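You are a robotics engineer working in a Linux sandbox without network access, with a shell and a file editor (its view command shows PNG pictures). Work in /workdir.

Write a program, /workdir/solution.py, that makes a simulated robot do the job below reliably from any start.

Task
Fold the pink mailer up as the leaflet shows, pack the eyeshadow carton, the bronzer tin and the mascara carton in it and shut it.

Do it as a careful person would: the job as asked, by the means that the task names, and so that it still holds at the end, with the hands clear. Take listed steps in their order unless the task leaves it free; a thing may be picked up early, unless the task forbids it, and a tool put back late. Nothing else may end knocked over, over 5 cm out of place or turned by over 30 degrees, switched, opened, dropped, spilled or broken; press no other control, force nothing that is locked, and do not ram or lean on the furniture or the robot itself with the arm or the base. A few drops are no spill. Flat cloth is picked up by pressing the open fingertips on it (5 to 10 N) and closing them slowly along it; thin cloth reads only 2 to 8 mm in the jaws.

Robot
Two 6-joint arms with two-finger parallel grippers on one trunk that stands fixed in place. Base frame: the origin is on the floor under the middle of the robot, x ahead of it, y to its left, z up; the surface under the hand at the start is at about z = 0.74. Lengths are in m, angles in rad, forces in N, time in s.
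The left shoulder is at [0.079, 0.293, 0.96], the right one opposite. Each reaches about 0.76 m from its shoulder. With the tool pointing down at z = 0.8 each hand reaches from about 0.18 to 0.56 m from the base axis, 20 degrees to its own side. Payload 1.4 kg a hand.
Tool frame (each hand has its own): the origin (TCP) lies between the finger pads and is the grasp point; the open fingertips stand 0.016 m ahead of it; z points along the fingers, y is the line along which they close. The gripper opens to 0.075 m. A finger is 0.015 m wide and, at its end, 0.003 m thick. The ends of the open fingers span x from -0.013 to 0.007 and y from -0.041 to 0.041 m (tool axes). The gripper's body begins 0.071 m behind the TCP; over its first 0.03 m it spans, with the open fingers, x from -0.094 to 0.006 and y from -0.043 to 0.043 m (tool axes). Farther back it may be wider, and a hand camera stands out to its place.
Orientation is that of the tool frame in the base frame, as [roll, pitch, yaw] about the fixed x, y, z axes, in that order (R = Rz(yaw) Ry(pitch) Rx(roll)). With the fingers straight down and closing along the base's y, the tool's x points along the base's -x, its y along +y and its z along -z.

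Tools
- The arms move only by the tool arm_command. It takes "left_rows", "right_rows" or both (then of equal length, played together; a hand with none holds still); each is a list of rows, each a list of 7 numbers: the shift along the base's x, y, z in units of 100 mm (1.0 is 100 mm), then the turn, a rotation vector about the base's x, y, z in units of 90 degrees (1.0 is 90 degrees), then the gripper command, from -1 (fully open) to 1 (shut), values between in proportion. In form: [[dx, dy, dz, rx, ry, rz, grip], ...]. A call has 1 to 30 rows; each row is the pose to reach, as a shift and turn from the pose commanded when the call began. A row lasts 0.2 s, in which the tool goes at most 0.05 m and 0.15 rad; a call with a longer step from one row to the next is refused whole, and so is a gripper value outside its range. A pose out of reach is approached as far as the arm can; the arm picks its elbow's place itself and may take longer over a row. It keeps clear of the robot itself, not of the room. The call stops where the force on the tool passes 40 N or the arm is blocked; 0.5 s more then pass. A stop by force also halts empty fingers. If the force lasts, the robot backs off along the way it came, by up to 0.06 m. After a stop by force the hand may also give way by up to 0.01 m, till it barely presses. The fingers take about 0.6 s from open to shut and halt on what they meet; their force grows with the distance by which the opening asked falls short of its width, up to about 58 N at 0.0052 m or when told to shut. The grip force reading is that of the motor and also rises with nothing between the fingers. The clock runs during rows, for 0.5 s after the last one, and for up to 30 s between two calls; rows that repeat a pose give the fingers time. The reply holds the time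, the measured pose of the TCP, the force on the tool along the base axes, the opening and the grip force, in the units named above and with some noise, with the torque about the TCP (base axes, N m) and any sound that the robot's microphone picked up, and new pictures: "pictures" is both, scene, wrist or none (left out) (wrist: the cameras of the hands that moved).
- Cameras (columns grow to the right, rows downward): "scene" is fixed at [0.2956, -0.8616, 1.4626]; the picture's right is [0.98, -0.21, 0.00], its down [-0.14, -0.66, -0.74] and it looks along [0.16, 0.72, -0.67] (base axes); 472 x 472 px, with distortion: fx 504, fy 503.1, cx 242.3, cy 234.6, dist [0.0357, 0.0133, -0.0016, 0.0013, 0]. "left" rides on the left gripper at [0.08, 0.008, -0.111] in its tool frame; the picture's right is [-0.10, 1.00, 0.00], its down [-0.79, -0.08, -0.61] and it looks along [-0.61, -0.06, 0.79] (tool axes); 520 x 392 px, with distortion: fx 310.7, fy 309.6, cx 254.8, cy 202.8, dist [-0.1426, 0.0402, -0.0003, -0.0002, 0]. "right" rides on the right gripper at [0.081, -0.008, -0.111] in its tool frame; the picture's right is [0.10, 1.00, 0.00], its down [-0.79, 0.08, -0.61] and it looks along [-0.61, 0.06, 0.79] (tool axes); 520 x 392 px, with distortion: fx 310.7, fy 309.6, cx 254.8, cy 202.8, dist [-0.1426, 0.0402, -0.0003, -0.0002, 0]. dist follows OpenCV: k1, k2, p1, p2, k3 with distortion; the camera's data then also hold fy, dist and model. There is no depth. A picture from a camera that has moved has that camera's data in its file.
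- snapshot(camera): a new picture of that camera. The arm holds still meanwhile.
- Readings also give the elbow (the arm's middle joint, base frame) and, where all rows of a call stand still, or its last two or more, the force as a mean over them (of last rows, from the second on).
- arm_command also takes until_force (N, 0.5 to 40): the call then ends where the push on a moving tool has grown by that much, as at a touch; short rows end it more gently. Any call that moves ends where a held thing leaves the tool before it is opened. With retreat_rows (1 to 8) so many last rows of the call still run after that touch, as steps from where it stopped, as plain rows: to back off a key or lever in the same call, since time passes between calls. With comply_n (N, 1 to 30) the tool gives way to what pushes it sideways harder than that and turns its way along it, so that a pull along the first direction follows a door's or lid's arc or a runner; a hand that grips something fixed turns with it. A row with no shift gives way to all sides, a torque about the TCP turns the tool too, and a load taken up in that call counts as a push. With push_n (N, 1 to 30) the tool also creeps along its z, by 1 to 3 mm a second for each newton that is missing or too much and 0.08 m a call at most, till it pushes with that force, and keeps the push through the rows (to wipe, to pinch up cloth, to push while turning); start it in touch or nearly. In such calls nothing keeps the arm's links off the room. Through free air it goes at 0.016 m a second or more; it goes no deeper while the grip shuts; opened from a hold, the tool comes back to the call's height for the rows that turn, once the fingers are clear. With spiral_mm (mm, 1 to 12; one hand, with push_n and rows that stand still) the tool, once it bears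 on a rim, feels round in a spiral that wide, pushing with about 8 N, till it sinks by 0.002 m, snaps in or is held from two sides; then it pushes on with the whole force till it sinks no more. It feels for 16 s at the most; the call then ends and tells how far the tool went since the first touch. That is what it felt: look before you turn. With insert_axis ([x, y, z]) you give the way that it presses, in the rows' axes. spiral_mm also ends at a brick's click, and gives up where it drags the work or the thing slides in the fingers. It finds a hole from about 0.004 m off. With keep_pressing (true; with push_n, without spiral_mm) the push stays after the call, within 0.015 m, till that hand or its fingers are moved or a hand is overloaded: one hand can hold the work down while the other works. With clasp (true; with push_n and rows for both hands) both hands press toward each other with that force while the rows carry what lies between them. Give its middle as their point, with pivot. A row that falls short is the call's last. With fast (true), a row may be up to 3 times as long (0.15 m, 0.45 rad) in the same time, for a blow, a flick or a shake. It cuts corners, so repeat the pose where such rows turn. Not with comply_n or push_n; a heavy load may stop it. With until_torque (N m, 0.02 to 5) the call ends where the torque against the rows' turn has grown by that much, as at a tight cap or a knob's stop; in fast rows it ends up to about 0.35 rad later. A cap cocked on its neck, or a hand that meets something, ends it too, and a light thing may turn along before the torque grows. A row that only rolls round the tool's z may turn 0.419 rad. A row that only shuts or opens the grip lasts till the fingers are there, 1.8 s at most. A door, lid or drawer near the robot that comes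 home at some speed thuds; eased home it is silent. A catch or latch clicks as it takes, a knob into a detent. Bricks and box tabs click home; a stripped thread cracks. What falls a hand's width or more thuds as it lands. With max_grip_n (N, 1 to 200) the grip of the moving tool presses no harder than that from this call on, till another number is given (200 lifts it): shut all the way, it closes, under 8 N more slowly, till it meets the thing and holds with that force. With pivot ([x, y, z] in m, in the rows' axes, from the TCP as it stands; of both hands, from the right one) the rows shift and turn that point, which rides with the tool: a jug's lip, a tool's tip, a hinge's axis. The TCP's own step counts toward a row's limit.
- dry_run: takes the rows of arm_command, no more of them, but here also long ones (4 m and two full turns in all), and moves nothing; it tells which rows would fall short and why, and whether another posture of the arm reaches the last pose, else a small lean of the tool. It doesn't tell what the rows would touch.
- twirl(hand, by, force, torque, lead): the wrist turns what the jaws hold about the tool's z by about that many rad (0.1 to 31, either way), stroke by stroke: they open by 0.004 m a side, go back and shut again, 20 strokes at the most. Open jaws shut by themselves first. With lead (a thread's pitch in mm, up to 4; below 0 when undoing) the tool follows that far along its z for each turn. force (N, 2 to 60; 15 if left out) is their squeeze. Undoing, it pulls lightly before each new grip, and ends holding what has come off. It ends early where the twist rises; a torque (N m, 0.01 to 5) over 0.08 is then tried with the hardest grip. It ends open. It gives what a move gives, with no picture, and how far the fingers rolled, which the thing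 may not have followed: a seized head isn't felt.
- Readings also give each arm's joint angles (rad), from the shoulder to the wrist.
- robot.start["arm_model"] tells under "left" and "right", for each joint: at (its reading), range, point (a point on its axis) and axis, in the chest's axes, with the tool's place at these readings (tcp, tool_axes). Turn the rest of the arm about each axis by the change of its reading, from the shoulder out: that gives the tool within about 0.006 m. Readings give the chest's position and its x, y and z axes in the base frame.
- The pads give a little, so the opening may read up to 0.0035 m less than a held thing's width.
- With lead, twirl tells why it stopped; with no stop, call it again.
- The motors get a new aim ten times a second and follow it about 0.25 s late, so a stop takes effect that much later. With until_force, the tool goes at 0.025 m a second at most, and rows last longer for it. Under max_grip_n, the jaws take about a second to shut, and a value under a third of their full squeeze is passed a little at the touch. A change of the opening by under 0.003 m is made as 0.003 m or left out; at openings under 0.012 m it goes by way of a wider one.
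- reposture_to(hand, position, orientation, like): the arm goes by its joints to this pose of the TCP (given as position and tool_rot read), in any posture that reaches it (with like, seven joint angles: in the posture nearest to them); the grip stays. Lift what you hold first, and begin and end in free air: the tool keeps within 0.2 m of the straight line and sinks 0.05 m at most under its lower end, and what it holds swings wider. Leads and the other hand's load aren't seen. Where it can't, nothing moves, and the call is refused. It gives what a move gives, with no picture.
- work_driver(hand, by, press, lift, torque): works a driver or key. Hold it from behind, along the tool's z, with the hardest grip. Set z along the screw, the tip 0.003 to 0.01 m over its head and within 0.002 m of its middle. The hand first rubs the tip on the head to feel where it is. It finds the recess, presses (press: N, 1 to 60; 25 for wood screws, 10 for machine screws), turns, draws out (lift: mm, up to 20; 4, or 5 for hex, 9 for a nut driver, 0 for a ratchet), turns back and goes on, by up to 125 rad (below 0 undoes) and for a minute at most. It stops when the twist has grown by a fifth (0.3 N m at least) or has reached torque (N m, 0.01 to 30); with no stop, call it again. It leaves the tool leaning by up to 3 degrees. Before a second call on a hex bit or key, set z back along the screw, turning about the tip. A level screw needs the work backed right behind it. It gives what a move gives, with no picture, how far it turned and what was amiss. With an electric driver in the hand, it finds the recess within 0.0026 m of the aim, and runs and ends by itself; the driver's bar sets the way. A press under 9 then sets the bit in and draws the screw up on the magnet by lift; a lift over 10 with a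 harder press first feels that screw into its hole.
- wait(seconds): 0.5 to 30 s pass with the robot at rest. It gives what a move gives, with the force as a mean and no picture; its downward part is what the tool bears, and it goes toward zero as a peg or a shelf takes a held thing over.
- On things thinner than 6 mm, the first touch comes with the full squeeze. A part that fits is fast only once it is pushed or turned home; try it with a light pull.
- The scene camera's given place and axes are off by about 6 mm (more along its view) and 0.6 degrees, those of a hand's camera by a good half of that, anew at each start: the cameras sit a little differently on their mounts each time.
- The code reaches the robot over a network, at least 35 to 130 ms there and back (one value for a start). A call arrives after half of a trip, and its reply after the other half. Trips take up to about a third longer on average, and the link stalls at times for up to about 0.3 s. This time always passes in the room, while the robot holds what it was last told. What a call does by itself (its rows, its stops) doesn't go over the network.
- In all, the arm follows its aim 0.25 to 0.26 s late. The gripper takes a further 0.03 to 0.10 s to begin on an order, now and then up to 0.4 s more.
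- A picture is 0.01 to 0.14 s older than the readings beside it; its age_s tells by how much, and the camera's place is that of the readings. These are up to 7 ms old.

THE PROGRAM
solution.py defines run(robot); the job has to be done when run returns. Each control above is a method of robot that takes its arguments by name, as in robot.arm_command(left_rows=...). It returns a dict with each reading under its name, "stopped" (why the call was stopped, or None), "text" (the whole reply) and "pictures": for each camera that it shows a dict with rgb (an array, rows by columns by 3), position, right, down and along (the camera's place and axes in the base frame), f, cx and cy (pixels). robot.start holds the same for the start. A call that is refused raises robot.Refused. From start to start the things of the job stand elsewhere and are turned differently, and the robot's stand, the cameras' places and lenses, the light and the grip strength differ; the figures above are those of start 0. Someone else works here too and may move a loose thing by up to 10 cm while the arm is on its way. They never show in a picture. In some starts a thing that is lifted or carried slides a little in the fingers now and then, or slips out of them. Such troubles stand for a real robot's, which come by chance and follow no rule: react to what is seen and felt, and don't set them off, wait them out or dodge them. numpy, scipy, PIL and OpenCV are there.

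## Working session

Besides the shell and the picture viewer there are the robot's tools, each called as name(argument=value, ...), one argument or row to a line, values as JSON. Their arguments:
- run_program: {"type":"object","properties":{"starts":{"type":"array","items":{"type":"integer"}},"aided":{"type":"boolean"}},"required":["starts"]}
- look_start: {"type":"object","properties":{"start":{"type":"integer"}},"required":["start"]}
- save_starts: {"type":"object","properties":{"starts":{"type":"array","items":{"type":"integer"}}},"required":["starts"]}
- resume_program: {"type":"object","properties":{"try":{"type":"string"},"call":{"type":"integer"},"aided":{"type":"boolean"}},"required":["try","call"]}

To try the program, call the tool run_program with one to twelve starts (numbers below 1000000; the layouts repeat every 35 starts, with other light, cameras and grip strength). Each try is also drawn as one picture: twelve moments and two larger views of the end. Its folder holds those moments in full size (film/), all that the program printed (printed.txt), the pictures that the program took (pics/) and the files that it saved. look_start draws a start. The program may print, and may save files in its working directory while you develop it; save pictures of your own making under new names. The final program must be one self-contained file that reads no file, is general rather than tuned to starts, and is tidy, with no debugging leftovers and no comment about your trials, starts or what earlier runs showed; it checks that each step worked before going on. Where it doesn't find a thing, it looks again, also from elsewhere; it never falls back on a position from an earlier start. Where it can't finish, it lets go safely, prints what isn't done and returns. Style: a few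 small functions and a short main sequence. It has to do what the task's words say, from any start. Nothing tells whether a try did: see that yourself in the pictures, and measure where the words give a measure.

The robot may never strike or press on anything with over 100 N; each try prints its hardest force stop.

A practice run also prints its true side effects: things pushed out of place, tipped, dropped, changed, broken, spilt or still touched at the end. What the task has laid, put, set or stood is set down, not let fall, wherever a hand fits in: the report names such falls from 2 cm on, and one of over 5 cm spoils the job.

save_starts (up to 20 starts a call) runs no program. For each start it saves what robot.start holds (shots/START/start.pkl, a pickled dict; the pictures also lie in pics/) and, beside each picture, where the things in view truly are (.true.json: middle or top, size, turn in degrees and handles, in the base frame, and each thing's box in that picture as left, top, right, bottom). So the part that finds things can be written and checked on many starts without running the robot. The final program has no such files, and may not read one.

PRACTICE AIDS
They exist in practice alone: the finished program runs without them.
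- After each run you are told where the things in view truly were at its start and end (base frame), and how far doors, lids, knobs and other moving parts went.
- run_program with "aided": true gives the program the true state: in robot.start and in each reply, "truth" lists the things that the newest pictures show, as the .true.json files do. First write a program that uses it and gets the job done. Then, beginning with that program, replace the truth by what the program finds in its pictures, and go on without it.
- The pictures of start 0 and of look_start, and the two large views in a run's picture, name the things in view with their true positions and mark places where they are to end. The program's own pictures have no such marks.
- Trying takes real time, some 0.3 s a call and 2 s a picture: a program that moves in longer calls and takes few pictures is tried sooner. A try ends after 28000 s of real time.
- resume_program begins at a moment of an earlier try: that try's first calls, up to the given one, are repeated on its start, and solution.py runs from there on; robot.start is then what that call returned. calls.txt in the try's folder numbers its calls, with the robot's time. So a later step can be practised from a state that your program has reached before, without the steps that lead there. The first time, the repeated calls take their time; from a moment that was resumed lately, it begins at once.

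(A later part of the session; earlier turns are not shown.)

```bash
cd /workdir; cat src/30_vision.py src/35_travel.py src/40_calib.py
```

```text
# ------------------------------------------------------------------------------ seeing

class View:
    """A picture with its camera's place C and axes R."""

    def __init__(self, picture):
        self.rgb, self.C = picture['rgb'], np.array(picture['position'], float)
        self.R = turn(turn_of(np.array([picture['right'], picture['down'], picture['along']]).T))
        self.pivot = self.C
        self.f = np.array([picture['f'], picture.get('fy', picture['f'])])
        self.middle = np.array([picture['cx'], picture['cy']], float)
        self.dist = np.array(picture.get('dist', np.zeros(5)), float)
        image = cv2.GaussianBlur(self.rgb.astype(np.float32), (0, 0), 0.7) + 4
        self.light = image.mean(2)
        self.pink = np.log(image) @ np.float32([0.45, -1, 0.55])
        self.dark = 62

    def project(self, points):
        X = (np.atleast_2d(points) - self.C) @ self.R
        xy = X[:, :2] / np.maximum(X[:, 2:], 1e-3)
        x, y = xy.T
        r2 = np.minimum(x * x + y * y, 1.8)
        k1, k2, p1, p2, k3 = self.dist
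        bent = xy * (1 + k1 * r2 + k2 * r2 ** 2 + k3 * r2 ** 3)[:, None]
        bent += np.c_[2 * p1 * x * y + p2 * (r2 + 2 * x * x), p1 * (r2 + 2 * y * y) + 2 * p2 * x * y]
        return np.where(((r2 == 1.8) | (X[:, 2] < 0.02))[:, None], -1e4, bent * self.f + self.middle)

    def on_plane(self, pixels, z):
        K = np.array([[self.f[0], 0, self.middle[0]], [0, self.f[1], self.middle[1]], [0, 0, 1]])
        xy = cv2.undistortPointsIter(np.asarray(pixels, float).reshape(-1, 1, 2), K, self.dist, None, None, (3, 30, 1e-9))[:, 0]
        rays = np.c_[xy, np.ones(len(xy))] @ self.R.T
        return self.C + rays * (z - self.C[2]) / rays[:, 2:]

    def shows(self, pixels, margin=2):
        return ((pixels > margin) & (pixels < np.array(self.light.shape[::-1]) - 1 - margin)).all(-1)


def sample(image, pixels):
    x, y = np.moveaxis(pixels.astype(np.float32), -1, 0)
    return cv2.remap(image, x, y, cv2.INTER_LINEAR, borderMode=cv2.BORDER_REPLICATE)


def first_card(frames, eye, points):
    """How far along the ray from the eye through each point (which is at 1) the first card lies."""
    R, t = frames
    start = np.einsum('kji,kj->ki', R, eye - t)[:, None] * 1000
    way = np.einsum('kji,nj->kni', R, points - eye) * 1000
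    far = -start[..., 2] / np.where(np.abs(way[..., 2]) < 1e-9, 1e-9, way[..., 2])
    u, v = np.moveaxis(np.clip(np.round(start[..., :2] + far[..., None] * way[..., :2] + (260, 140)), 0, (519, 459)).astype(int), -1, 0)
    return np.where(MASKS[np.arange(len(R))[:, None], v, u] & (far > 0), far, np.inf).min(0)


def edges_in(view, mailer):
    """The mailer's edges that the view should show: panel, point, pixel, way outward, kind, and if card lies behind."""
    frames = R, t = mailer.frames()
    panel, kind = EDGES[:, 0].astype(int), EDGES[:, 5]
    point = np.einsum('nij,nj->ni', R[panel, :, :2], EDGES[:, 1:3] / 1000) + t[panel]
    out, normal = np.einsum('nij,nj->ni', R[panel, :, :2], EDGES[:, 3:5]), R[panel, :, 2]
    distance = np.linalg.norm(view.C - point, axis=1)[:, None]
    eye, along = (view.C - point) / distance, np.cross(normal, out)
    aside = np.cross(along, eye)
    aside *= (np.sign((aside * out).sum(1)) / np.linalg.norm(aside, axis=1))[:, None]
    into_parent = np.array([-R[NAMES.index(p.parent or 'floor')] @ p.out for p in PANELS.values()])[panel]
    face = (eye * normal).sum(1)
    seen = np.where(kind == CREASE, (into_parent * aside).sum(1) < -0.05, np.abs(face) > 0.12)
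    point = point + np.where((kind == CREASE)[:, None], aside, normal * np.sign(face)[:, None]) * CARD / 2000
    pixel = view.project(point)
    outward = (view.project(point + along * 1e-3) - pixel)[:, ::-1] * (1, -1)
    sense = np.sign((outward * (view.project(point + aside * 1e-3) - pixel)).sum(1))
    outward *= (sense / (np.linalg.norm(outward, axis=1) + 1e-9))[:, None]
    gap, near = np.maximum(1.5 * distance / view.f[0], 0.0018), 0.006 / distance[:, 0]
    inside, beyond = first_card(frames, view.C, point - aside * gap), first_card(frames, view.C, point + 2 * aside * gap)
    seen &= view.shows(pixel, 5) & (inside > 1 - near) & (beyond > np.where(kind == SLOT, 1 - near, 1 + near))
    edges = dict(panel=panel, point=point, pixel=pixel, outward=outward, kind=kind, card=np.isfinite(beyond) & (kind != SLOT))
    return {key: value[seen] for key, value in edges.items()}


def match_edges(view, mailer, reach):
    """Adds to each edge point how many pixels farther out the picture has it, and how surely."""
    edges = edges_in(view, mailer)
    if not len(edges['panel']):
        return dict(edges, offset=np.zeros(0), weight=np.zeros(0))
    steps = np.arange(-reach - 4, reach + 4.01, 0.5)
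    pixels = edges['pixel'][:, None] + steps[:, None] * edges['outward'][:, None]
    pink, light = sample(view.pink, pixels), sample(view.light, pixels)
    strength = np.maximum(pink[:, 6:-10] - pink[:, 10:-6], 0) / 0.12
    shading = np.abs(np.log(light[:, 6:-10] / light[:, 10:-6])) / 0.25
    strength = np.maximum(strength, shading * edges['card'][:, None])
    hand = (light[:, 16:] < view.dark) & (edges['kind'] != SLOT)[:, None]
    strength *= (pink[:, 4:-12] > 0.1) & (pink[:, 4:-12] < 0.5) & ~hand & view.shows(pixels[:, 8:-8])
    steps, i = steps[8:-8], np.arange(len(strength))
    best = np.clip((np.minimum(strength, 2) * (1 - 0.4 * np.abs(steps) / reach)).argmax(1), 1, len(steps) - 2)
    for _ in range(3):
        best = np.clip(best + np.sign(strength[i, best + 1] - strength[i, best - 1]).astype(int)
                       * (np.maximum(strength[i, best + 1], strength[i, best - 1]) > strength[i, best]), 1, len(steps) - 2)
    a, b, c = strength[i, best - 1], strength[i, best], strength[i, best + 1]
    offset = steps[best] + 0.5 * np.clip(0.5 * (a - c) / np.minimum(a - 2 * b + c, -1e-6), -1, 1)
    return dict(edges, offset=offset, weight=np.clip((b - 0.3) / 0.4, 0, 1) * (a > 0) * (c > 0))


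def edge_slopes(view, mailer, edges):
    """How the edge points move outward in the picture with the mailer's pose and folds, and with the camera's pose."""
    point, (R, t) = edges['point'], mailer.frames()
    grad = np.stack([((view.project(point + e * 1e-4) - edges['pixel']) * edges['outward']).sum(1) / 1e-4 for e in np.eye(3)], 1)
    axes = np.einsum('kij,kj->ki', R, [p.axis for p in PANELS.values()])
    hinges = np.einsum('kij,kj->ki', R, [p.hinge / 1000 for p in PANELS.values()]) + t
    folds = (np.cross(point[:, None] - hinges, grad[:, None]) * axes).sum(2) * MOVED_BY[edges['panel']]
    return np.c_[grad, np.cross(point - mailer.centre, grad), folds], -np.c_[grad, np.cross(point - view.pivot, grad)]


def fit(mailer, views, slide=(1e-6, 1e-6), folds=None, camera=(0.001, 0.004), reaches=(16, 10, 6, 4, 3, 3)):
    """Moves the mailer, its folds and the cameras, each about as far as given, till the edges lie on the pictures'.

    Returns the matched edges and the covariance of what was moved."""
    n = 6 + len(NAMES)
    size = np.r_[slide[0], slide[0], 1e-6, 1e-6, 1e-6, slide[1], [np.radians((folds or {}).get(name, 1e-4)) for name in NAMES],
                 np.tile(np.repeat(camera, 3), len(views))]
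    gone = np.zeros(len(size))
    for reach in reaches:
        matches, blocks = [match_edges(view, mailer, reach) for view in views], []
        for i, (view, edges) in enumerate(zip(views, matches)):
            blocks.append(np.zeros((len(edges['panel']), len(size))))
            blocks[i][:, :n], blocks[i][:, n + 6 * i:n + 6 * i + 6] = edge_slopes(view, mailer, edges)
        J = np.vstack(blocks) * size
        offset, weight = (np.concatenate([edges[key] for edges in matches]) for key in ('offset', 'weight'))
        step = np.zeros(len(size))
        for share in (1, 0.6, 0.35, 0.25):
            width = max(reach * share, 0.8)
            w = weight / (1 + ((offset - J @ step) / width) ** 2) ** 2 / max(1.5, width) ** 2
            H = J.T @ (J * w[:, None]) + np.eye(len(size))
            step = np.linalg.solve(H, J.T @ (w * offset) - gone)
        gone += step
        step *= size
        mailer.centre, mailer.R = mailer.centre + step[:3], turn(step[3:6]) @ mailer.R
        for name, change in zip(NAMES, np.degrees(step[6:n])):
            mailer.fold[name] += change
        for view, change in zip(views, step[n:].reshape(-1, 6)):
            spin = turn(change[3:])
            view.C, view.R = view.pivot + spin @ (view.C - view.pivot) + change[:3], spin @ view.R
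            view.pivot = view.pivot + change[:3]
    return matches, np.linalg.inv(H) * np.outer(size, size)


def agreeing(edges):
    return (edges['weight'] > 0.3) & (np.abs(edges['offset']) < 1.5)


def from_above(view, image, z=TABLE):
    """The image laid on a level plane, on the grid of GRID; zero where the view doesn't reach."""
    pixels = view.project(np.c_[GRID.reshape(-1, 2), np.full(GRID.size // 2, z)]).reshape(GRID.shape)
    return sample(image.astype(np.float32), pixels) * view.shows(pixels)


CELL = 0.004
GRID = np.stack(np.meshgrid(np.arange(-0.1, 0.95, CELL), np.arange(-0.7, 0.7, CELL)), -1)


def find_blank(views):
    """The flat blank's pose, to a centimetre or two, or None."""
    pink = sum(from_above(view, (view.pink > 0.12) & (view.pink < 0.45) & (view.light > view.dark)) for view in views)
    half, best = 85, (0, None)
    for yaw in range(-180, 180, 3):
        shape = np.zeros((2 * half + 1, 2 * half + 1), np.float32)
        for panel in PANELS.values():
            cv2.fillPoly(shape, [np.round(panel.outline @ yawed(yaw)[:2, :2].T / 1000 / CELL + half).astype(np.int32)], 1)
        score = cv2.matchTemplate(pink, shape, cv2.TM_CCORR) / shape.sum()
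        row, column = np.unravel_index(score.argmax(), score.shape)
        if score.max() > best[0]:
            best = (score.max(), Mailer(*GRID[row + half, column + half], yaw))
    return best[1] if best[0] > 0.4 else None


def find_fingertip(view, guess):
    """The pixel of an open finger's end, which stands dark against what lies behind it, or None."""
    x0, y0 = int(guess[0]) - 30, int(guess[1]) - 30
    window = view.light[y0:y0 + 60, x0:x0 + 60]
    low, high = np.percentile(window, [4, 60])
    count, labels, stats, _ = cv2.connectedComponentsWithStats((window < (low + high) / 2).astype(np.uint8))
    if count < 2 or high < 1.6 * low:
        return None
    finger = 1 + stats[1:, 4].argmax()
    top = stats[finger, 1]
    if not 4 <= top <= 50:
        return None
    left = max(int(np.mean(np.nonzero(labels[top] == finger))) - 10, 0)
    end = window[top - 3:top + 8, left:left + 21]
    behind = np.median(end[:2])
    cover = np.clip((behind - end) / max(behind - np.percentile(end, 5), 1), 0, 1)
    cover[cover < 0.15] = 0
    width, rows = cover.sum(1), np.arange(len(end))
    y = np.interp(3, np.maximum.accumulate(width), rows)
    x = np.interp(y + 1, rows, cover @ np.arange(end.shape[1]) / np.maximum(width, 1e-6))
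    return np.array([x0 + left + x, y0 + top - 3 + y])


# ------------------------------------------------------------------------------ ways through free air

# balls that cover a finger and the rest of the hand: x, y, z from the fingertips and the radius, in mm
FINGER = np.array([(0, 1, -4, 6), (-5, 3, -17, 11), (-13, 5, -33, 17), (-10, 8, -56, 18), (-35, 8, -58, 19),
                   (-14, 10, -80, 22), (-42, 10, -80, 22), (-70, 10, -82, 22)]) / 1000
PALM = np.array([(x, y, -102, 26) for x in (-14, -45, -76) for y in (-26, 26)]
                + [(-45, 0, -140, 36), (-45, 0, -185, 36), (35, 0, -135, 22), (82, 0, -132, 36)]) / 1000
PLATFORM = (0.14, 0.915)  # the front and the top of what the arms stand on


def balls(arm, q, opening):
    """The middles and radii of balls that cover the hand and the forearm."""
    p, R, joints, _ = arm.true_chain(q, arm.error)
    finger = FINGER + (0, (arm.width if arm.load else opening) / 2, 0, 0)
    hand = np.vstack([finger, finger * (1, -1, 1, 1), PALM, (0, 0, -0.01, arm.load)])
    links = np.vstack([np.linspace(joints[2], joints[3], 7), joints[4]])
    return np.vstack([p + hand[:, :3] @ R.T, links]), np.r_[hand[:, 3], np.full(len(links), 0.04)]


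def room_for(rig, arm, mailer):
    """A function that tells how far each of the arm's balls is from the nearest thing, at given joint angles."""
    other = rig.other(arm)
    there, sizes = balls(other, other.aim, other.opening)
    card = cKDTree(mailer.surface())

    def room(q):
        at, radii = balls(arm, q, arm.opening)
        x, y, z = at.T
        gaps = [card.query(at)[0], (np.linalg.norm(at[:, None] - there, axis=2) - sizes).min(1) - 0.005,
                np.hypot(np.maximum(x - PLATFORM[0], 0), np.maximum(z - PLATFORM[1], 0)) - 0.005,
                z - TABLE - 0.02 - 0.1 * np.clip((np.abs(y) - 0.4) / 0.1, 0, 1), np.maximum(0.7 - x, z - 1.1)]
        return np.min(gaps, axis=0) - radii

    return room


def free_way(arm, end, room, margin=0.025):
    """Joint angles to pass on the way to `end`, so that the arm stays well off everything."""
    start, random = arm.aim, np.random.default_rng(0)
    at_start, at_end = room(start), room(end)

    def cost(via):
        knots = [start, *via, end]
        way = np.vstack([np.linspace(a, b, 2 + int(np.abs((b - a) * (2, 2, 2, 1, 1, 0.6)).max() / 0.14)) for a, b in zip(knots, knots[1:])])
        gone = np.r_[0, np.cumsum(np.linalg.norm(np.diff(way, axis=0), axis=1))][:, None]
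        needed = np.minimum(np.minimum(at_start + 0.02 * gone, at_end + 0.02 * (gone[-1] - gone)) - 0.002, margin)
        lack = np.maximum(needed - [room(q) for q in way], 0)
        return lack.max() + lack.max(1).mean(), gone[-1, 0]

    via = np.linspace(start, end, 4)[1:3]
    lack, length = cost(via)
    for attempt in range(600):
        if lack < 0.002 + attempt * 2e-5:
            return [*via, end]
        nudge = random.normal(size=(random.integers(1, 3), 6)) * random.choice([0.08, 0.2, 0.45]) * (random.random(6) < 0.6)
        trial = np.clip(via + nudge, arm.range[:, 0] + 0.05, arm.range[:, 1] - 0.05)
        new = cost(trial)
        if new[0] + 0.002 * new[1] < lack + 0.002 * length:
            via, (lack, length) = trial, new
    raise Trouble(f'the {arm.name} arm finds no free way')


def travel(rig, arm, mailer, goal, **options):
    """Takes the hand to the goal by the arm's joints, round the mailer and the other arm."""
    goal = Goal(*goal)
    seeds = [arm.aim] + [np.r_[0.5 * arm.side, 0.6, 1.4, 0.8, 1.57, roll] for roll in (0, -1.5, 1.5)]
    end, miss = min((arm.solve(goal.p, goal.R, seed) for seed in seeds),
                    key=lambda found: found[1] + 1e-4 * np.abs(found[0] - arm.aim).sum())
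    if miss > 0.012:
        raise Trouble(f"a pose is out of the {arm.name} arm's reach")
    arm.opening = goal.opening
    way = free_way(arm, end, room_for(rig, arm, mailer))
    while rig.follow([{arm: (arm.aim_at(q, goal.push), goal.opening)} for q in way], **options) is not None:
        way = free_way(arm, end, room_for(rig, arm, mailer))


# ------------------------------------------------------------------------------ learning the arms' errors

FINGER_ENDS = np.array([[0.006, -0.04, 0.016], [0.006, 0.04, 0.016]]) - TIP
# for the right arm: the fingertips' place, where the fingers point and where the camera stands
SURVEY = [((0.38, -0.10, 0.96), (0, 0, -1), (-1, -0.4, 0)), ((0.40, -0.12, 0.90), (0, 0.1, -1), (-0.3, -1, 0)),
          ((0.40, -0.14, 0.85), (0, 0.8, -1), (0, -1, 0)), ((0.36, -0.16, 0.84), (0.2, 1, -0.8), (-1, 0, 0)),
          ((0.36, 0.00, 0.87), (0, 0, -1), (-1, 0.7, 0)), ((0.44, 0.02, 0.85), (0.5, 0.2, -1), (-1, 0, 0)),
          ((0.48, -0.06, 0.87), (0.1, 0.3, -1), (0.5, -1, 0)), ((0.34, -0.06, 0.86), (0, 0.4, -1), (0.3, -1, 0)),
          ((0.46, -0.08, 0.84), (0.4, 0.9, -0.8), (0.3, -0.5, -1)), ((0.32, -0.18, 0.87), (0, 0, -1), (-0.8, -1, 0))]


def mirrored(arm, place, fingers, camera):
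    """A pose that is written for the right arm, in the base frame, for this arm."""
    flip = np.array([1, arm.side, 1])
    return flip * place, facing(flip * fingers, flip * camera)


def park(rig, mailer, *arms):
    for arm in arms or rig.arms:
        travel(rig, arm, mailer, (*mirrored(arm, (0.32, -0.30, 0.95), (0, 0, -1), (-1, -0.5, 0)), OPEN))


def fingertip_pixels(arm, view, error):
    lens = copy.copy(view)
    lens.C, lens.R = arm.lens(error)
    return lens.project(FINGER_ENDS)


def sighting(arm, view, mailer):
    """The camera's pose as the flat blank shows it, or None where the blank's outline isn't found."""
    (edges,), spread = fit(mailer, [view], camera=(0.015, 0.06), reaches=(40, 30, 20, 12, 8, 5, 3, 3, 3))
    if agreeing(edges).sum() < max(50, 0.45 * len(edges['panel'])):
        return None
    spread = spread[-6:, -6:] + np.diag(np.repeat([0.0005, 0.002], 3) ** 2)
    tips = [find_fingertip(view, guess) for guess in fingertip_pixels(arm, view, arm.error)]
    return dict(arm=arm, view=view, place=mailer.local(view.pivot), axes=mailer.R.T @ view.R,
                weight=np.linalg.cholesky(np.linalg.inv(spread)).T, tips=tips)


def learn_errors(rig, mailer, sightings):
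    """Finds the arms' errors and the blank's pose that best explain the sightings. Returns each one's misfit."""
    def unpack(x):
        return Mailer(x[0], x[1], np.degrees(x[2])), dict(zip(rig.arms, x[3:].reshape(2, -1)))

    def misfits(x):
        blank, errors = unpack(x)
        for s in sightings:
            C, R = s['arm'].camera(s['view'].joints, errors[s['arm']])
            yield s['weight'] @ np.r_[blank.world(s['place']) - (C - 0.08 * R[:, 2]), turn_of(blank.R @ s['axes'] @ R.T)]

    def residuals(x):
        errors = unpack(x)[1]
        fingers = [(fingertip_pixels(arm, view, errors[arm])[k] - pixel) / 0.5 for arm, view, k, pixel in tips]
        return np.concatenate([*misfits(x), *fingers, *(error / Arm.ERROR_SIZE for error in errors.values())])

    tips = []
    for arm in rig.arms:
        for k in range(2):
            seen = [s for s in sightings if s['arm'] is arm and s['tips'][k] is not None]
            if seen:
                tips.append((arm, seen[0]['view'], k, np.median([s['tips'][k] for s in seen], 0)))
    x = np.r_[mailer.centre[:2], np.radians(mailer.yaw), rig.left.error, rig.right.error]
    x = least_squares(residuals, x, loss='soft_l1', f_scale=2, x_scale=0.01, ftol=1e-4, max_nfev=30).x
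    blank, errors = unpack(x)
    mailer.centre, mailer.R = blank.centre, blank.R
    rig.left.error, rig.right.error = errors.values()
    return np.array([np.linalg.norm(m) for m in misfits(x)])


def calibrate(rig):
    """Finds the blank, and learns from views of it how each arm's readings err."""
    views = [View(picture) for picture in rig.reply['pictures'].values()]
    park(rig, Mailer(0.4, 0, -90))
    mailer = find_blank(views + 2 * [View(rig.robot.snapshot(camera='scene')['pictures']['scene'])])
    if mailer is None:
        raise Trouble('the flat mailer is not in sight')
    sightings = []
    for arm in rig.arms:
        for k, pose in enumerate(SURVEY):
            travel(rig, arm, mailer, (*mirrored(arm, *map(np.array, pose)), OPEN), rest=1, pictures='wrist')
            found = sighting(arm, rig.view(arm), mailer)
            sightings += [found] if found else []
            if found and k < 4:
                learn_errors(rig, mailer, sightings)
        park(rig, mailer, arm)
    misfit = learn_errors(rig, mailer, sightings)
    rig.sightings = sightings
    print('misfit', len(misfit), misfit.round(1))
    return mailer
```

```bash
cd /workdir; cat src/50_fold.py src/55_sides.py src/60_items.py
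```

```text
# ------------------------------------------------------------------------------ folding

HOME = Mailer(0.385, 0, -90)  # where both hands reach round the mailer best


def place(mailer, uvz, axes, opening=SHUT, push=(0, 0, 0)):
    """A goal that is given in the mailer's frame."""
    return Goal(mailer.world(uvz), mailer.R @ axes, opening, mailer.R @ push)


def aimed(azimuth, tilt, camera):
    """Axes with the fingers tilted from straight down toward an azimuth (0 is u, 90 is v), the camera toward another."""
    return turn(np.radians(tilt) * np.array([sin(azimuth), -cos(azimuth), 0])) @ facing(-UP, (cos(camera), sin(camera), 0))


def crack(rig, arm, mailer, name, edge, axes, sweep, dwell=0):
    """Bends a panel up with one hand: one fingertip holds the card down behind the crease while the other lifts the edge."""
    panel, angle = PANELS[name], mailer.fold[name]
    length = (np.r_[edge, 0] - panel.hinge) @ panel.out
    heel = np.r_[edge, CARD] + (length * cos(angle) - length - 71) * panel.out

    def goal(lean, up=0, press=0, width=None):
        swing = turn(panel.axis * np.radians(lean))
        return place(mailer, heel + up * UP + swing @ panel.out * (width or 75) / 2, swing @ axes, SHUT if width else OPEN, -press * UP)

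    travel(rig, arm, mailer, goal(-3, 80), max_grip_n=15)
    rig.move({arm: [goal(-3, 12)]})
    rig.move({arm: [goal(-3), goal(-3, 0, 8), goal(0, 0, 20)]}, step=0.005)
    rig.move({arm: [goal(0, 0, 20, 75)]}, rest=6)
    width = arm.width * 1000
    s = f'shut {width:.1f} ' + where(arm, mailer)
    rig.move({arm: [goal(lean, 0, 21 - lean / 6, width) for lean in np.linspace(0, sweep, 4)[1:]]}, step=0.008)
    tr(rig, s + f' > w {arm.width * 1000:.1f} ' + where(arm, mailer))
    rig.take(rig.robot.wait(seconds=dwell))
    rig.move({arm: [goal(sweep / 2, 0, 14, width), goal(sweep / 2, 0, 6)]}, rest=2)
    rig.move({arm: [goal(sweep / 3, 8), goal(0, 90)]}, rest=1, pictures='wrist')


def behind(mailer, folds, name, spot, axes, force=0, gap=0, face=1):
    """The goal of a fingertip that pushes on a panel's outer face (-1: inner) while the creases are folded so."""
    R, t = (each[NAMES.index(name)] for each in mailer.folded(folds).frames())
    return Goal(t + R @ np.r_[spot, -face * (3 + gap)] / 1000, mailer.R @ axes, SHUT, face * force * R[:, 2])


def aside(mailer, goal, shift):
    """The goal, so many mm away along the mailer's axes, and without its push."""
    return Goal(goal.p + mailer.R @ shift / 1000, goal.R, goal.opening)


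def bracing(hold, goals):
    """The holding hand's goals while the other one goes through these."""
    return [hold._replace(push=hold.push - 0.5 * goal.push * (1, 1, 0)) for goal in goals]


def take_hold(rig, arm, mailer, spot, axes, opening=SHUT):
    """Presses the card down with the fingertips."""
    hold = place(mailer, (*spot, CARD), axes, opening, -16 * UP)
    travel(rig, arm, mailer, aside(mailer, hold, -110 * axes[:, 2]), max_grip_n=30)
    rig.move({arm: [aside(mailer, hold, -10 * axes[:, 2]), aside(mailer, hold, (0, 0, 0)), hold]})
    return hold


def let_go(rig, arm, mailer, hold):
    rig.move({arm: [aside(mailer, hold, (0, 0, 0)), Goal(hold.p - 0.11 * hold.R[:, 2], hold.R, hold.opening)]})


def carry(rig, arm, mailer, target, lift, u=0, lean=0, meanwhile=None):
    """Lifts the mailer by its front wall and sets it down at the target. Meanwhile the other hand may go a way under it."""
    def goal(opening, back=0, lean=0, lift=(0, 0, 0)):
        angle = mailer.fold['front'] - lean
        p = mailer.folded({'front': angle}).on('front', (u, -102 - back, 0))
        return Goal(p + mailer.R @ lift / 1000, mailer.R @ aimed(90, 90 - angle, 90 - 90 * arm.side), opening)

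    travel(rig, arm, mailer, goal(0.045, 70), max_grip_n=30)
    rig.move({arm: [goal(0.045)]})
    rig.move({arm: [goal(SHUT)]}, rest=4)
    tr(rig, f'pinched {arm.width * 1000:.1f} ' + where(arm, mailer))
    path = [goal(SHUT, 0, lean, (0, 0, min(lift[2], 40)))]
    mailer.centre, mailer.R = target.centre, target.R
    rig.move({arm: path + [goal(SHUT, 0, lean, lift)]})
    if meanwhile:
        travel(rig, rig.other(arm), mailer.shifted(lift), meanwhile[0])
        tr(rig, 'lifted ' + where(arm, mailer))
        rig.move({rig.other(arm): meanwhile[1:]})
    upright = mailer.fold['front'] - 93
    rig.move({arm: [goal(SHUT, 0, 3, (0, 0, 1)), goal(SHUT, 0, upright, (0, 0, -1))]})
    mailer.fold['front'] = 88
    rig.move({arm: [goal(0.045)]}, rest=2)
    rig.move({arm: [goal(0.045, 60)]})


def between(x, table):
    """The row of a table at x, which is looked up in its first column."""
    table = np.array(table, float)
    return np.array([np.interp(x, table[:, 0], column) for column in table.T[1:]])


def fold_back(rig, mailer, top):
    left, right = rig.arms

    def on_flap(angle, force=0, blank=mailer):
        axes = aimed(*between(angle, ((95, 178, 59, 268), (130, 225, 38, 310))))
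        return behind(blank, {'back': angle, 'lid': 7 * force}, 'flap', (62, 254), axes, force)

    def on_wall(angle, force=0, v=113):
        axes = aimed(*between(angle, ((85, 216, 66, 296), (110, 233, 45, 297), (132, 243, 32, 297))))
        return behind(mailer, {'back': angle}, 'back', (62, v), axes)._replace(push=mailer.R @ (0, -0.27 * force, -force))

    target = Mailer(0.375, 0, -108)
    first = on_flap(1.5, 0, target)
    carry(rig, left, mailer, target, (0, 16, 125), meanwhile=[aside(target, first, shift) for shift in ((60, 0, 70), (50, 0, 0), (0, 0, 0))])
    cheat(rig, mailer, 'propped')
    hold = take_hold(rig, left, mailer, (-5, -16), aimed(49, 23, 266))
    path = [on_flap(angle, 1.4) for angle in (10, 25, 40, 55, 68, 80)] + [on_flap(60), on_flap(40)]
    rig.move({right: path, left: bracing(hold, path)})
    let_go(rig, left, mailer, hold)
    cheat(rig, mailer, 'half')
    hold = take_hold(rig, left, mailer, (-210, 0), aimed(0, 0, -90), 0.055)
    path = [on_flap(angle, 1.1) for angle in (50, 70, 90, 105, 120, 132)]
    rig.move({right: path, left: bracing(hold, path)}, pictures='scene')
    tr(rig, '132 ' + where(right, mailer))
    save(rig, mailer, 'over')
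    rig.move({right: [on_wall(136, 1.5, 190), on_wall(135, 2.5, 135), on_wall(135, 4)]}, pictures='scene')
    tr(rig, 'slid ' + where(right, mailer))
    rig.move({right: [on_wall(140, 9), on_wall(top, 15)]}, step=0.005, pictures='scene')
    tr(rig, 'pressed ' + where(right, mailer))
    rig.take(rig.robot.wait(seconds=10))
    cheat(rig, copy.deepcopy(mailer), 'dwelt ' + where(right, mailer))
    path = [on_wall(135, 2)] + [on_wall(angle) for angle in (120, 105, 90, 78)]
    rig.move({right: path + [place(mailer, (175, 78, 60), aimed(195, 60, 285))]})
    let_go(rig, left, mailer, hold)


def fold_front(rig, mailer, top):
    left, right = rig.arms
    hold = take_hold(rig, left, mailer, (-60, 30), aimed(0, 22, -100))

    def goal(angle, force=0):
        lean = np.interp(angle, (20, 70, 150), (6, 25, 15))
        goal = behind(mailer, {'front': angle}, 'front', (55, np.interp(angle, (20, 75), (-120, -108))),
                      facing((-0.45, sin(lean), -cos(lean)), (1, 0, 0)), force, np.interp(angle, (20, 75), (25, 0)))
        goal.p[2] = max(goal.p[2], TABLE + 0.005)
        return goal

    first = goal(mailer.fold['front'])
    travel(rig, right, mailer, aside(mailer, first, (0, -10, 90)), max_grip_n=30)
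    rig.move({right: [aside(mailer, first, (0, -10, 0)), first]})
    for path in ([goal(angle, 3)._replace(push=mailer.R @ (0, 4, 1)) for angle in (mailer.fold['front'], 35, 50)], [goal(angle, 3.5) for angle in (70, 90, 110, 130)], [goal(140, 4), goal(top, 12)]):
        rig.move({right: path, left: bracing(hold, path)})
        tr(rig, 'front ' + where(right, mailer))
    rig.take(rig.robot.wait(seconds=10))
    tr(rig, 'dwelt ' + where(right, mailer))
    path = [goal(angle) for angle in (130, 110, 90, 72)]
    rig.move({right: path, left: bracing(hold, path)})
    rig.move({right: [aside(mailer, path[-1], (0, -10, 90))]})
    let_go(rig, left, mailer, hold)


def sided(arm, azimuth, tilt, camera):
    """`aimed`, as written for the right arm, for this arm."""
    return aimed(90 + arm.side * (azimuth - 90), tilt, 90 + arm.side * (camera - 90))


# how the fingers are aimed while an ear stands at an angle
EAR_AIMS = {'back': ((0, 180, 61, 278), (45, 190, 59, 281), (95, 150, 53, 239), (142, 106, 44, 250)),
            'front': ((10, 95, 35, 195), (45, 145, 45, 225), (95, 158, 51, 232), (142, 170, 55, 242))}


def fold_ear(rig, arm, mailer, wall, hold, top):
    name, holder = f'{arm.name} {wall} ear', rig.other(arm)

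    def goal(angle, force=0, gap=0):
        spot = 135 * arm.side, np.interp(angle, (0, 60), (65, 71)) * (1 if wall == 'back' else -1)
        return behind(mailer, {name: angle}, name, spot, sided(arm, *between(angle, EAR_AIMS[wall])), force, gap)

    first = goal(mailer.fold[name], 0, 16)
    clear = (45 * arm.side, 0, 40) if wall == 'back' else (10 * arm.side, -25, 80)
    travel(rig, arm, mailer, aside(mailer, first, clear), max_grip_n=30)
    rig.move({arm: [first]})
    for angles in np.linspace(mailer.fold[name], top, 9).reshape(3, 3):
        path = [goal(angle, 1.6) for angle in angles]
        rig.move({arm: path, holder: bracing(hold, path)}, pictures='wrist')
        tr(rig, name + f' {angles[-1]:.0f} ' + where(arm, mailer))
        assert np.linalg.norm(arm.pose()[0] - path[-1].p) < 0.025
    rig.take(rig.robot.wait(seconds=8))
    path = [goal(angle) for angle in (125, 105, 85, 70)]
    rig.move({arm: path + [aside(mailer, path[-1], (60 * arm.side, 0, 60))], holder: bracing(hold, path)})


def set_upright(rig, arm, mailer, wall, hold):
    """Pushes the front or back wall in again, which leans out after its ears have been pressed against it."""
    def goal(angle, force=0, gap=0):
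        if wall == 'back':
            return behind(mailer, {wall: angle}, 'flap', (62 * arm.side, 254), sided(arm, 178, 59, 268), force / 6, 2 * gap)
        return behind(mailer, {wall: angle}, wall, (55 * arm.side, -110), sided(arm, 115, 38, 205), force, gap)

    first = goal(mailer.fold[wall] - 4, 0, 8)
    clear = aside(mailer, first, (90 * arm.side, 0, 30) if wall == 'back' else (0, -10, 60))
    travel(rig, arm, mailer, clear, max_grip_n=30)
    path = [first, goal(85, 1), goal(90.5, 3)]
    rig.move({arm: path, rig.other(arm): bracing(hold, path)}, rest=3, pictures='wrist')
    tr(rig, f'upright {wall} ' + where(arm, mailer))
    path = [goal(84), goal(80, 0, 6), clear]
    rig.move({arm: path, rig.other(arm): bracing(hold, path)})
    mailer.fold[wall] = 88


def fold_ears(rig, arm, mailer):
    holder = rig.other(arm)
    hold = take_hold(rig, holder, mailer, (-212 * arm.side, -3), sided(arm, 0, 8, 180), 0.048)
    for wall in ('back', 'front'):
        fold_ear(rig, arm, mailer, wall, hold, 150)
        mailer.fold[f'{arm.name} {wall} ear'] = 88
        cheat(rig, mailer, 'ear')
    let_go(rig, holder, mailer, hold)


WIDE = Mailer(0.415, 0, -90)  # where a hand that leans over a side wall stays clear of the robot


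def leaned(axes, degrees):
    """The axes, turned about the line of closing so that the fingers' flare stays behind the tips."""
    return axes @ turn([0, -np.radians(degrees), 0])


def under_side(arm, mailer, angle, force=0, u=217):
    axes = leaned(sided(arm, 180, 59, 270), np.interp(angle, (10, 70), (0, 28)))
    return behind(mailer, {arm.name + ' outer wall': angle}, arm.name + ' outer wall', (u * arm.side, 0), axes, force)


def hold_floor(rig, arm, mailer):
    """The other hand holds the floor down, out of this one's way."""
    return take_hold(rig, rig.other(arm), mailer, (-56 * arm.side, -19), sided(arm, 11, 15, 188))


def raise_side(rig, arm, mailer):
    """Bends a side wall up from the table, while the other hand first lifts the mailer and then holds it down."""
    holder, s = rig.other(arm), arm.side
    first = under_side(arm, WIDE, 4)
    carry(rig, holder, mailer, WIDE, (0, 0, 38), 25 * s, 18, [aside(WIDE, first, (s * u, 0, z)) for u, z in ((60, 60), (55, 0), (0, 0))])
    cheat(rig, mailer, 'propped', holder)
    hold = hold_floor(rig, arm, mailer)
    path = [under_side(arm, mailer, angle, 1) for angle in (10, 25, 45)] + [under_side(arm, mailer, angle) for angle in (30, 12)]
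    rig.move({arm: path + [aside(mailer, path[-1], (50 * s, 0, 10))], holder: bracing(hold, path)})
    mailer.fold[arm.name + ' outer wall'] = 20
    let_go(rig, holder, mailer, hold)


# as the inner wall rolls over: u and z of the inner fingertip and of the outer one, then v and the hand's lean
ROLL = ((81, 118, 119, 53, 0, 28), (60, 105, 103, 44, 0, 28), (48, 83, 102, 48, 0, 28), (49, 58, 102, 44, 0, 28),
        (62, 37, 102, 37, 0, 28), (70, 26, 103, 26, 5, 32), (70, 17, 104, 17, 16, 35))


def astride(arm, mailer, u0, z0, u1, z1, v, lean):
    axes = leaned(sided(arm, 180, np.degrees(np.arctan2(z0 - z1, u1 - u0)), 270), lean)
    return place(mailer, (arm.side * (u0 + u1) / 2, v, (z0 + z1) / 2), axes, min(OPEN, np.hypot(u1 - u0, z1 - z0) / 1000))


def pinch_flat(rig, arm, pinch):
    """Shuts the fingers on the double wall no harder than it takes to bring its halves together. Returns that force."""
    for grip in (9, 11, 14, 18, 24, 32, 45):
        rig.move({arm: [pinch._replace(opening=SHUT)]}, rest=7, max_grip_n=grip)
        if arm.width < 0.0097:
            break
    return grip


def press_home(rig, arm, mailer):
    """Presses the flat double wall's top down with the palm till its tabs click into the floor."""
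    clicks, pinch = rig.clicks, astride(arm, mailer, 85, 17, 103, 17, 16, 35)
    press = aside(mailer, pinch, (0, 0, -7))._replace(push=-31 * UP, behind=0.084)
    for attempt in range(6):
        grip = pinch_flat(rig, arm, pinch)
        s = f'G{grip} ' + tab(rig, arm)
        if grip <= 14 + 3 * attempt:
            with contextlib.suppress(Stopped):
                rig.move({arm: [press._replace(opening=SHUT)]}, rest=10)
                s += ' | ' + tab(rig, arm)
                rig.move({arm: [press]}, rest=4)
        tr(rig, s + f' | {tab(rig, arm)} {rig.reply["stopped"]} ' + where(arm, mailer))
        rig.move({arm: [aside(mailer, pinch, (-3 * arm.side, 0, 3))]}, rest=1)
        if rig.clicks > clicks:
            return
    raise Trouble(f'the tabs of the {arm.name} wall do not lock')


def lock_side(rig, arm, mailer):
    holder, outer = rig.other(arm), arm.name + ' outer wall'
    hold = hold_floor(rig, arm, mailer)
    for wall in ('back', 'front'):
        if mailer.fold[wall] < 79:
            set_upright(rig, arm, mailer, wall, hold)
    first = under_side(arm, mailer, max(4, mailer.fold[outer] - 8))
    travel(rig, arm, mailer, aside(mailer, first, (55 * arm.side, 0, 25)))
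    path = [aside(mailer, first, (45 * arm.side, 0, 0)), first] + [under_side(arm, mailer, angle, 1) for angle in (30, 50, 70, 82)]
    path.append(under_side(arm, mailer, 89, 1.3, 184))
    rig.move({arm: path, holder: bracing(hold, path)})
    rig.move({arm: [astride(arm, mailer, *ROLL[0])]}, rest=3, max_grip_n=15)
    rig.move({arm: [astride(arm, mailer, *knot) for knot in ROLL[1:]]}, step=0.008, pictures='wrist')
    tr(rig, f'rolled w{arm.width * 1000:.1f} ' + where(arm, mailer))
    press_home(rig, arm, mailer)
    mailer.fold.update({outer: 90, arm.name + ' wall top': 87, arm.name + ' inner wall': 93})
    rig.move({arm: [astride(arm, mailer, 76, 24, 112, 24, 12, 35), astride(arm, mailer, 76, 100, 112, 100, -30, 28)]})
    let_go(rig, holder, mailer, hold)


# ------------------------------------------------------------------------------ the cosmetics

class Item:
    """A thing to pack: its size in m, the arm that handles it, and where it lies."""

    def __init__(self, name, size, side):
        self.name, self.size, self.side = name, np.array(size), side
        self.centre, self.yaw = None, 0


LEAN = 18  # of the fingers that hold a thing


def holding(arm, mailer, item, xy, yaw, opening, z=TABLE):
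    """The goal of fingertips that hold the item there; the camera stands toward yaw."""
    axes = leaned(facing(-UP, (cos(yaw), sin(yaw), 0)), LEAN)
    return Goal(np.r_[xy, z + 0.005] - 0.003 * np.array([cos(yaw), sin(yaw), 0]), axes, opening)


def homeward(arm, xy):
    """The direction from there to the arm's shoulder."""
    x, y = arm.points[0, :2] - xy
    return np.degrees(np.arctan2(y, x))


def raised(goal, height):
    return goal._replace(p=goal.p + height * UP)


def pick(rig, arm, mailer, item):
    """Takes the item from the table. Returns whether it is in the fingers."""
    yaw = homeward(arm, item.centre)
    if 'tin' not in item.name:
        yaw += (item.yaw - yaw + 90) % 180 - 90
    grasp = holding(arm, mailer, item, item.centre, yaw, min(OPEN, item.size[1] + 0.035))
    travel(rig, arm, mailer, raised(grasp, 0.07))
    rig.move({arm: [raised(grasp, 0.03), grasp]}, step=0.012, rest=1)
    rig.move({arm: [grasp._replace(opening=SHUT)]}, rest=10, max_grip_n=7)
    rig.move({arm: [raised(grasp, 0.11)._replace(opening=SHUT)]})
    tr(rig, f'picked {item.name} {arm.width * 1000:.1f}')
    arm.load = item.size[0] / 2
    return abs(arm.width - item.size[1]) < 0.006


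def put(rig, arm, mailer, item, goal):
    """Sets the held item down and takes the hand straight up."""
    shut, loose = goal._replace(opening=SHUT), goal._replace(opening=arm.width + 0.007)
    travel(rig, arm, mailer, raised(shut, 0.12))
    rig.move({arm: [raised(shut, 0.02)]})
    rig.move({arm: [shut._replace(push=-1.5 * UP)]}, step=0.006, rest=1)
    rig.move({arm: [loose]}, rest=2)
    arm.load = 0
    rig.move({arm: [raised(loose, 0.025), raised(loose, 0.12)]}, step=0.012)


# where each item goes: u, v, and by how much the fingers point toward the back wall
PACKING = {'mascara carton': (0, 37, 21), 'bronzer tin': (-45, -3, 1), 'eyeshadow carton': (31, -3, 1)}


def pack(rig, mailer, item):
    arm = rig.right if item.side > 0 else rig.left
    u, v, tilt = PACKING[item.name]
    if not pick(rig, arm, mailer, item):
        raise Trouble('missed')
    goal = holding(arm, mailer, item, mailer.world((u, v, 0))[:2], mailer.yaw + 90 - 90 * arm.side, SHUT, TABLE + CARD / 1000)
    put(rig, arm, mailer, item, raised(goal._replace(R=turn(mailer.R[:, 0] * np.radians(tilt)) @ goal.R), item.size[1] / 2 * abs(sin(tilt))))
```

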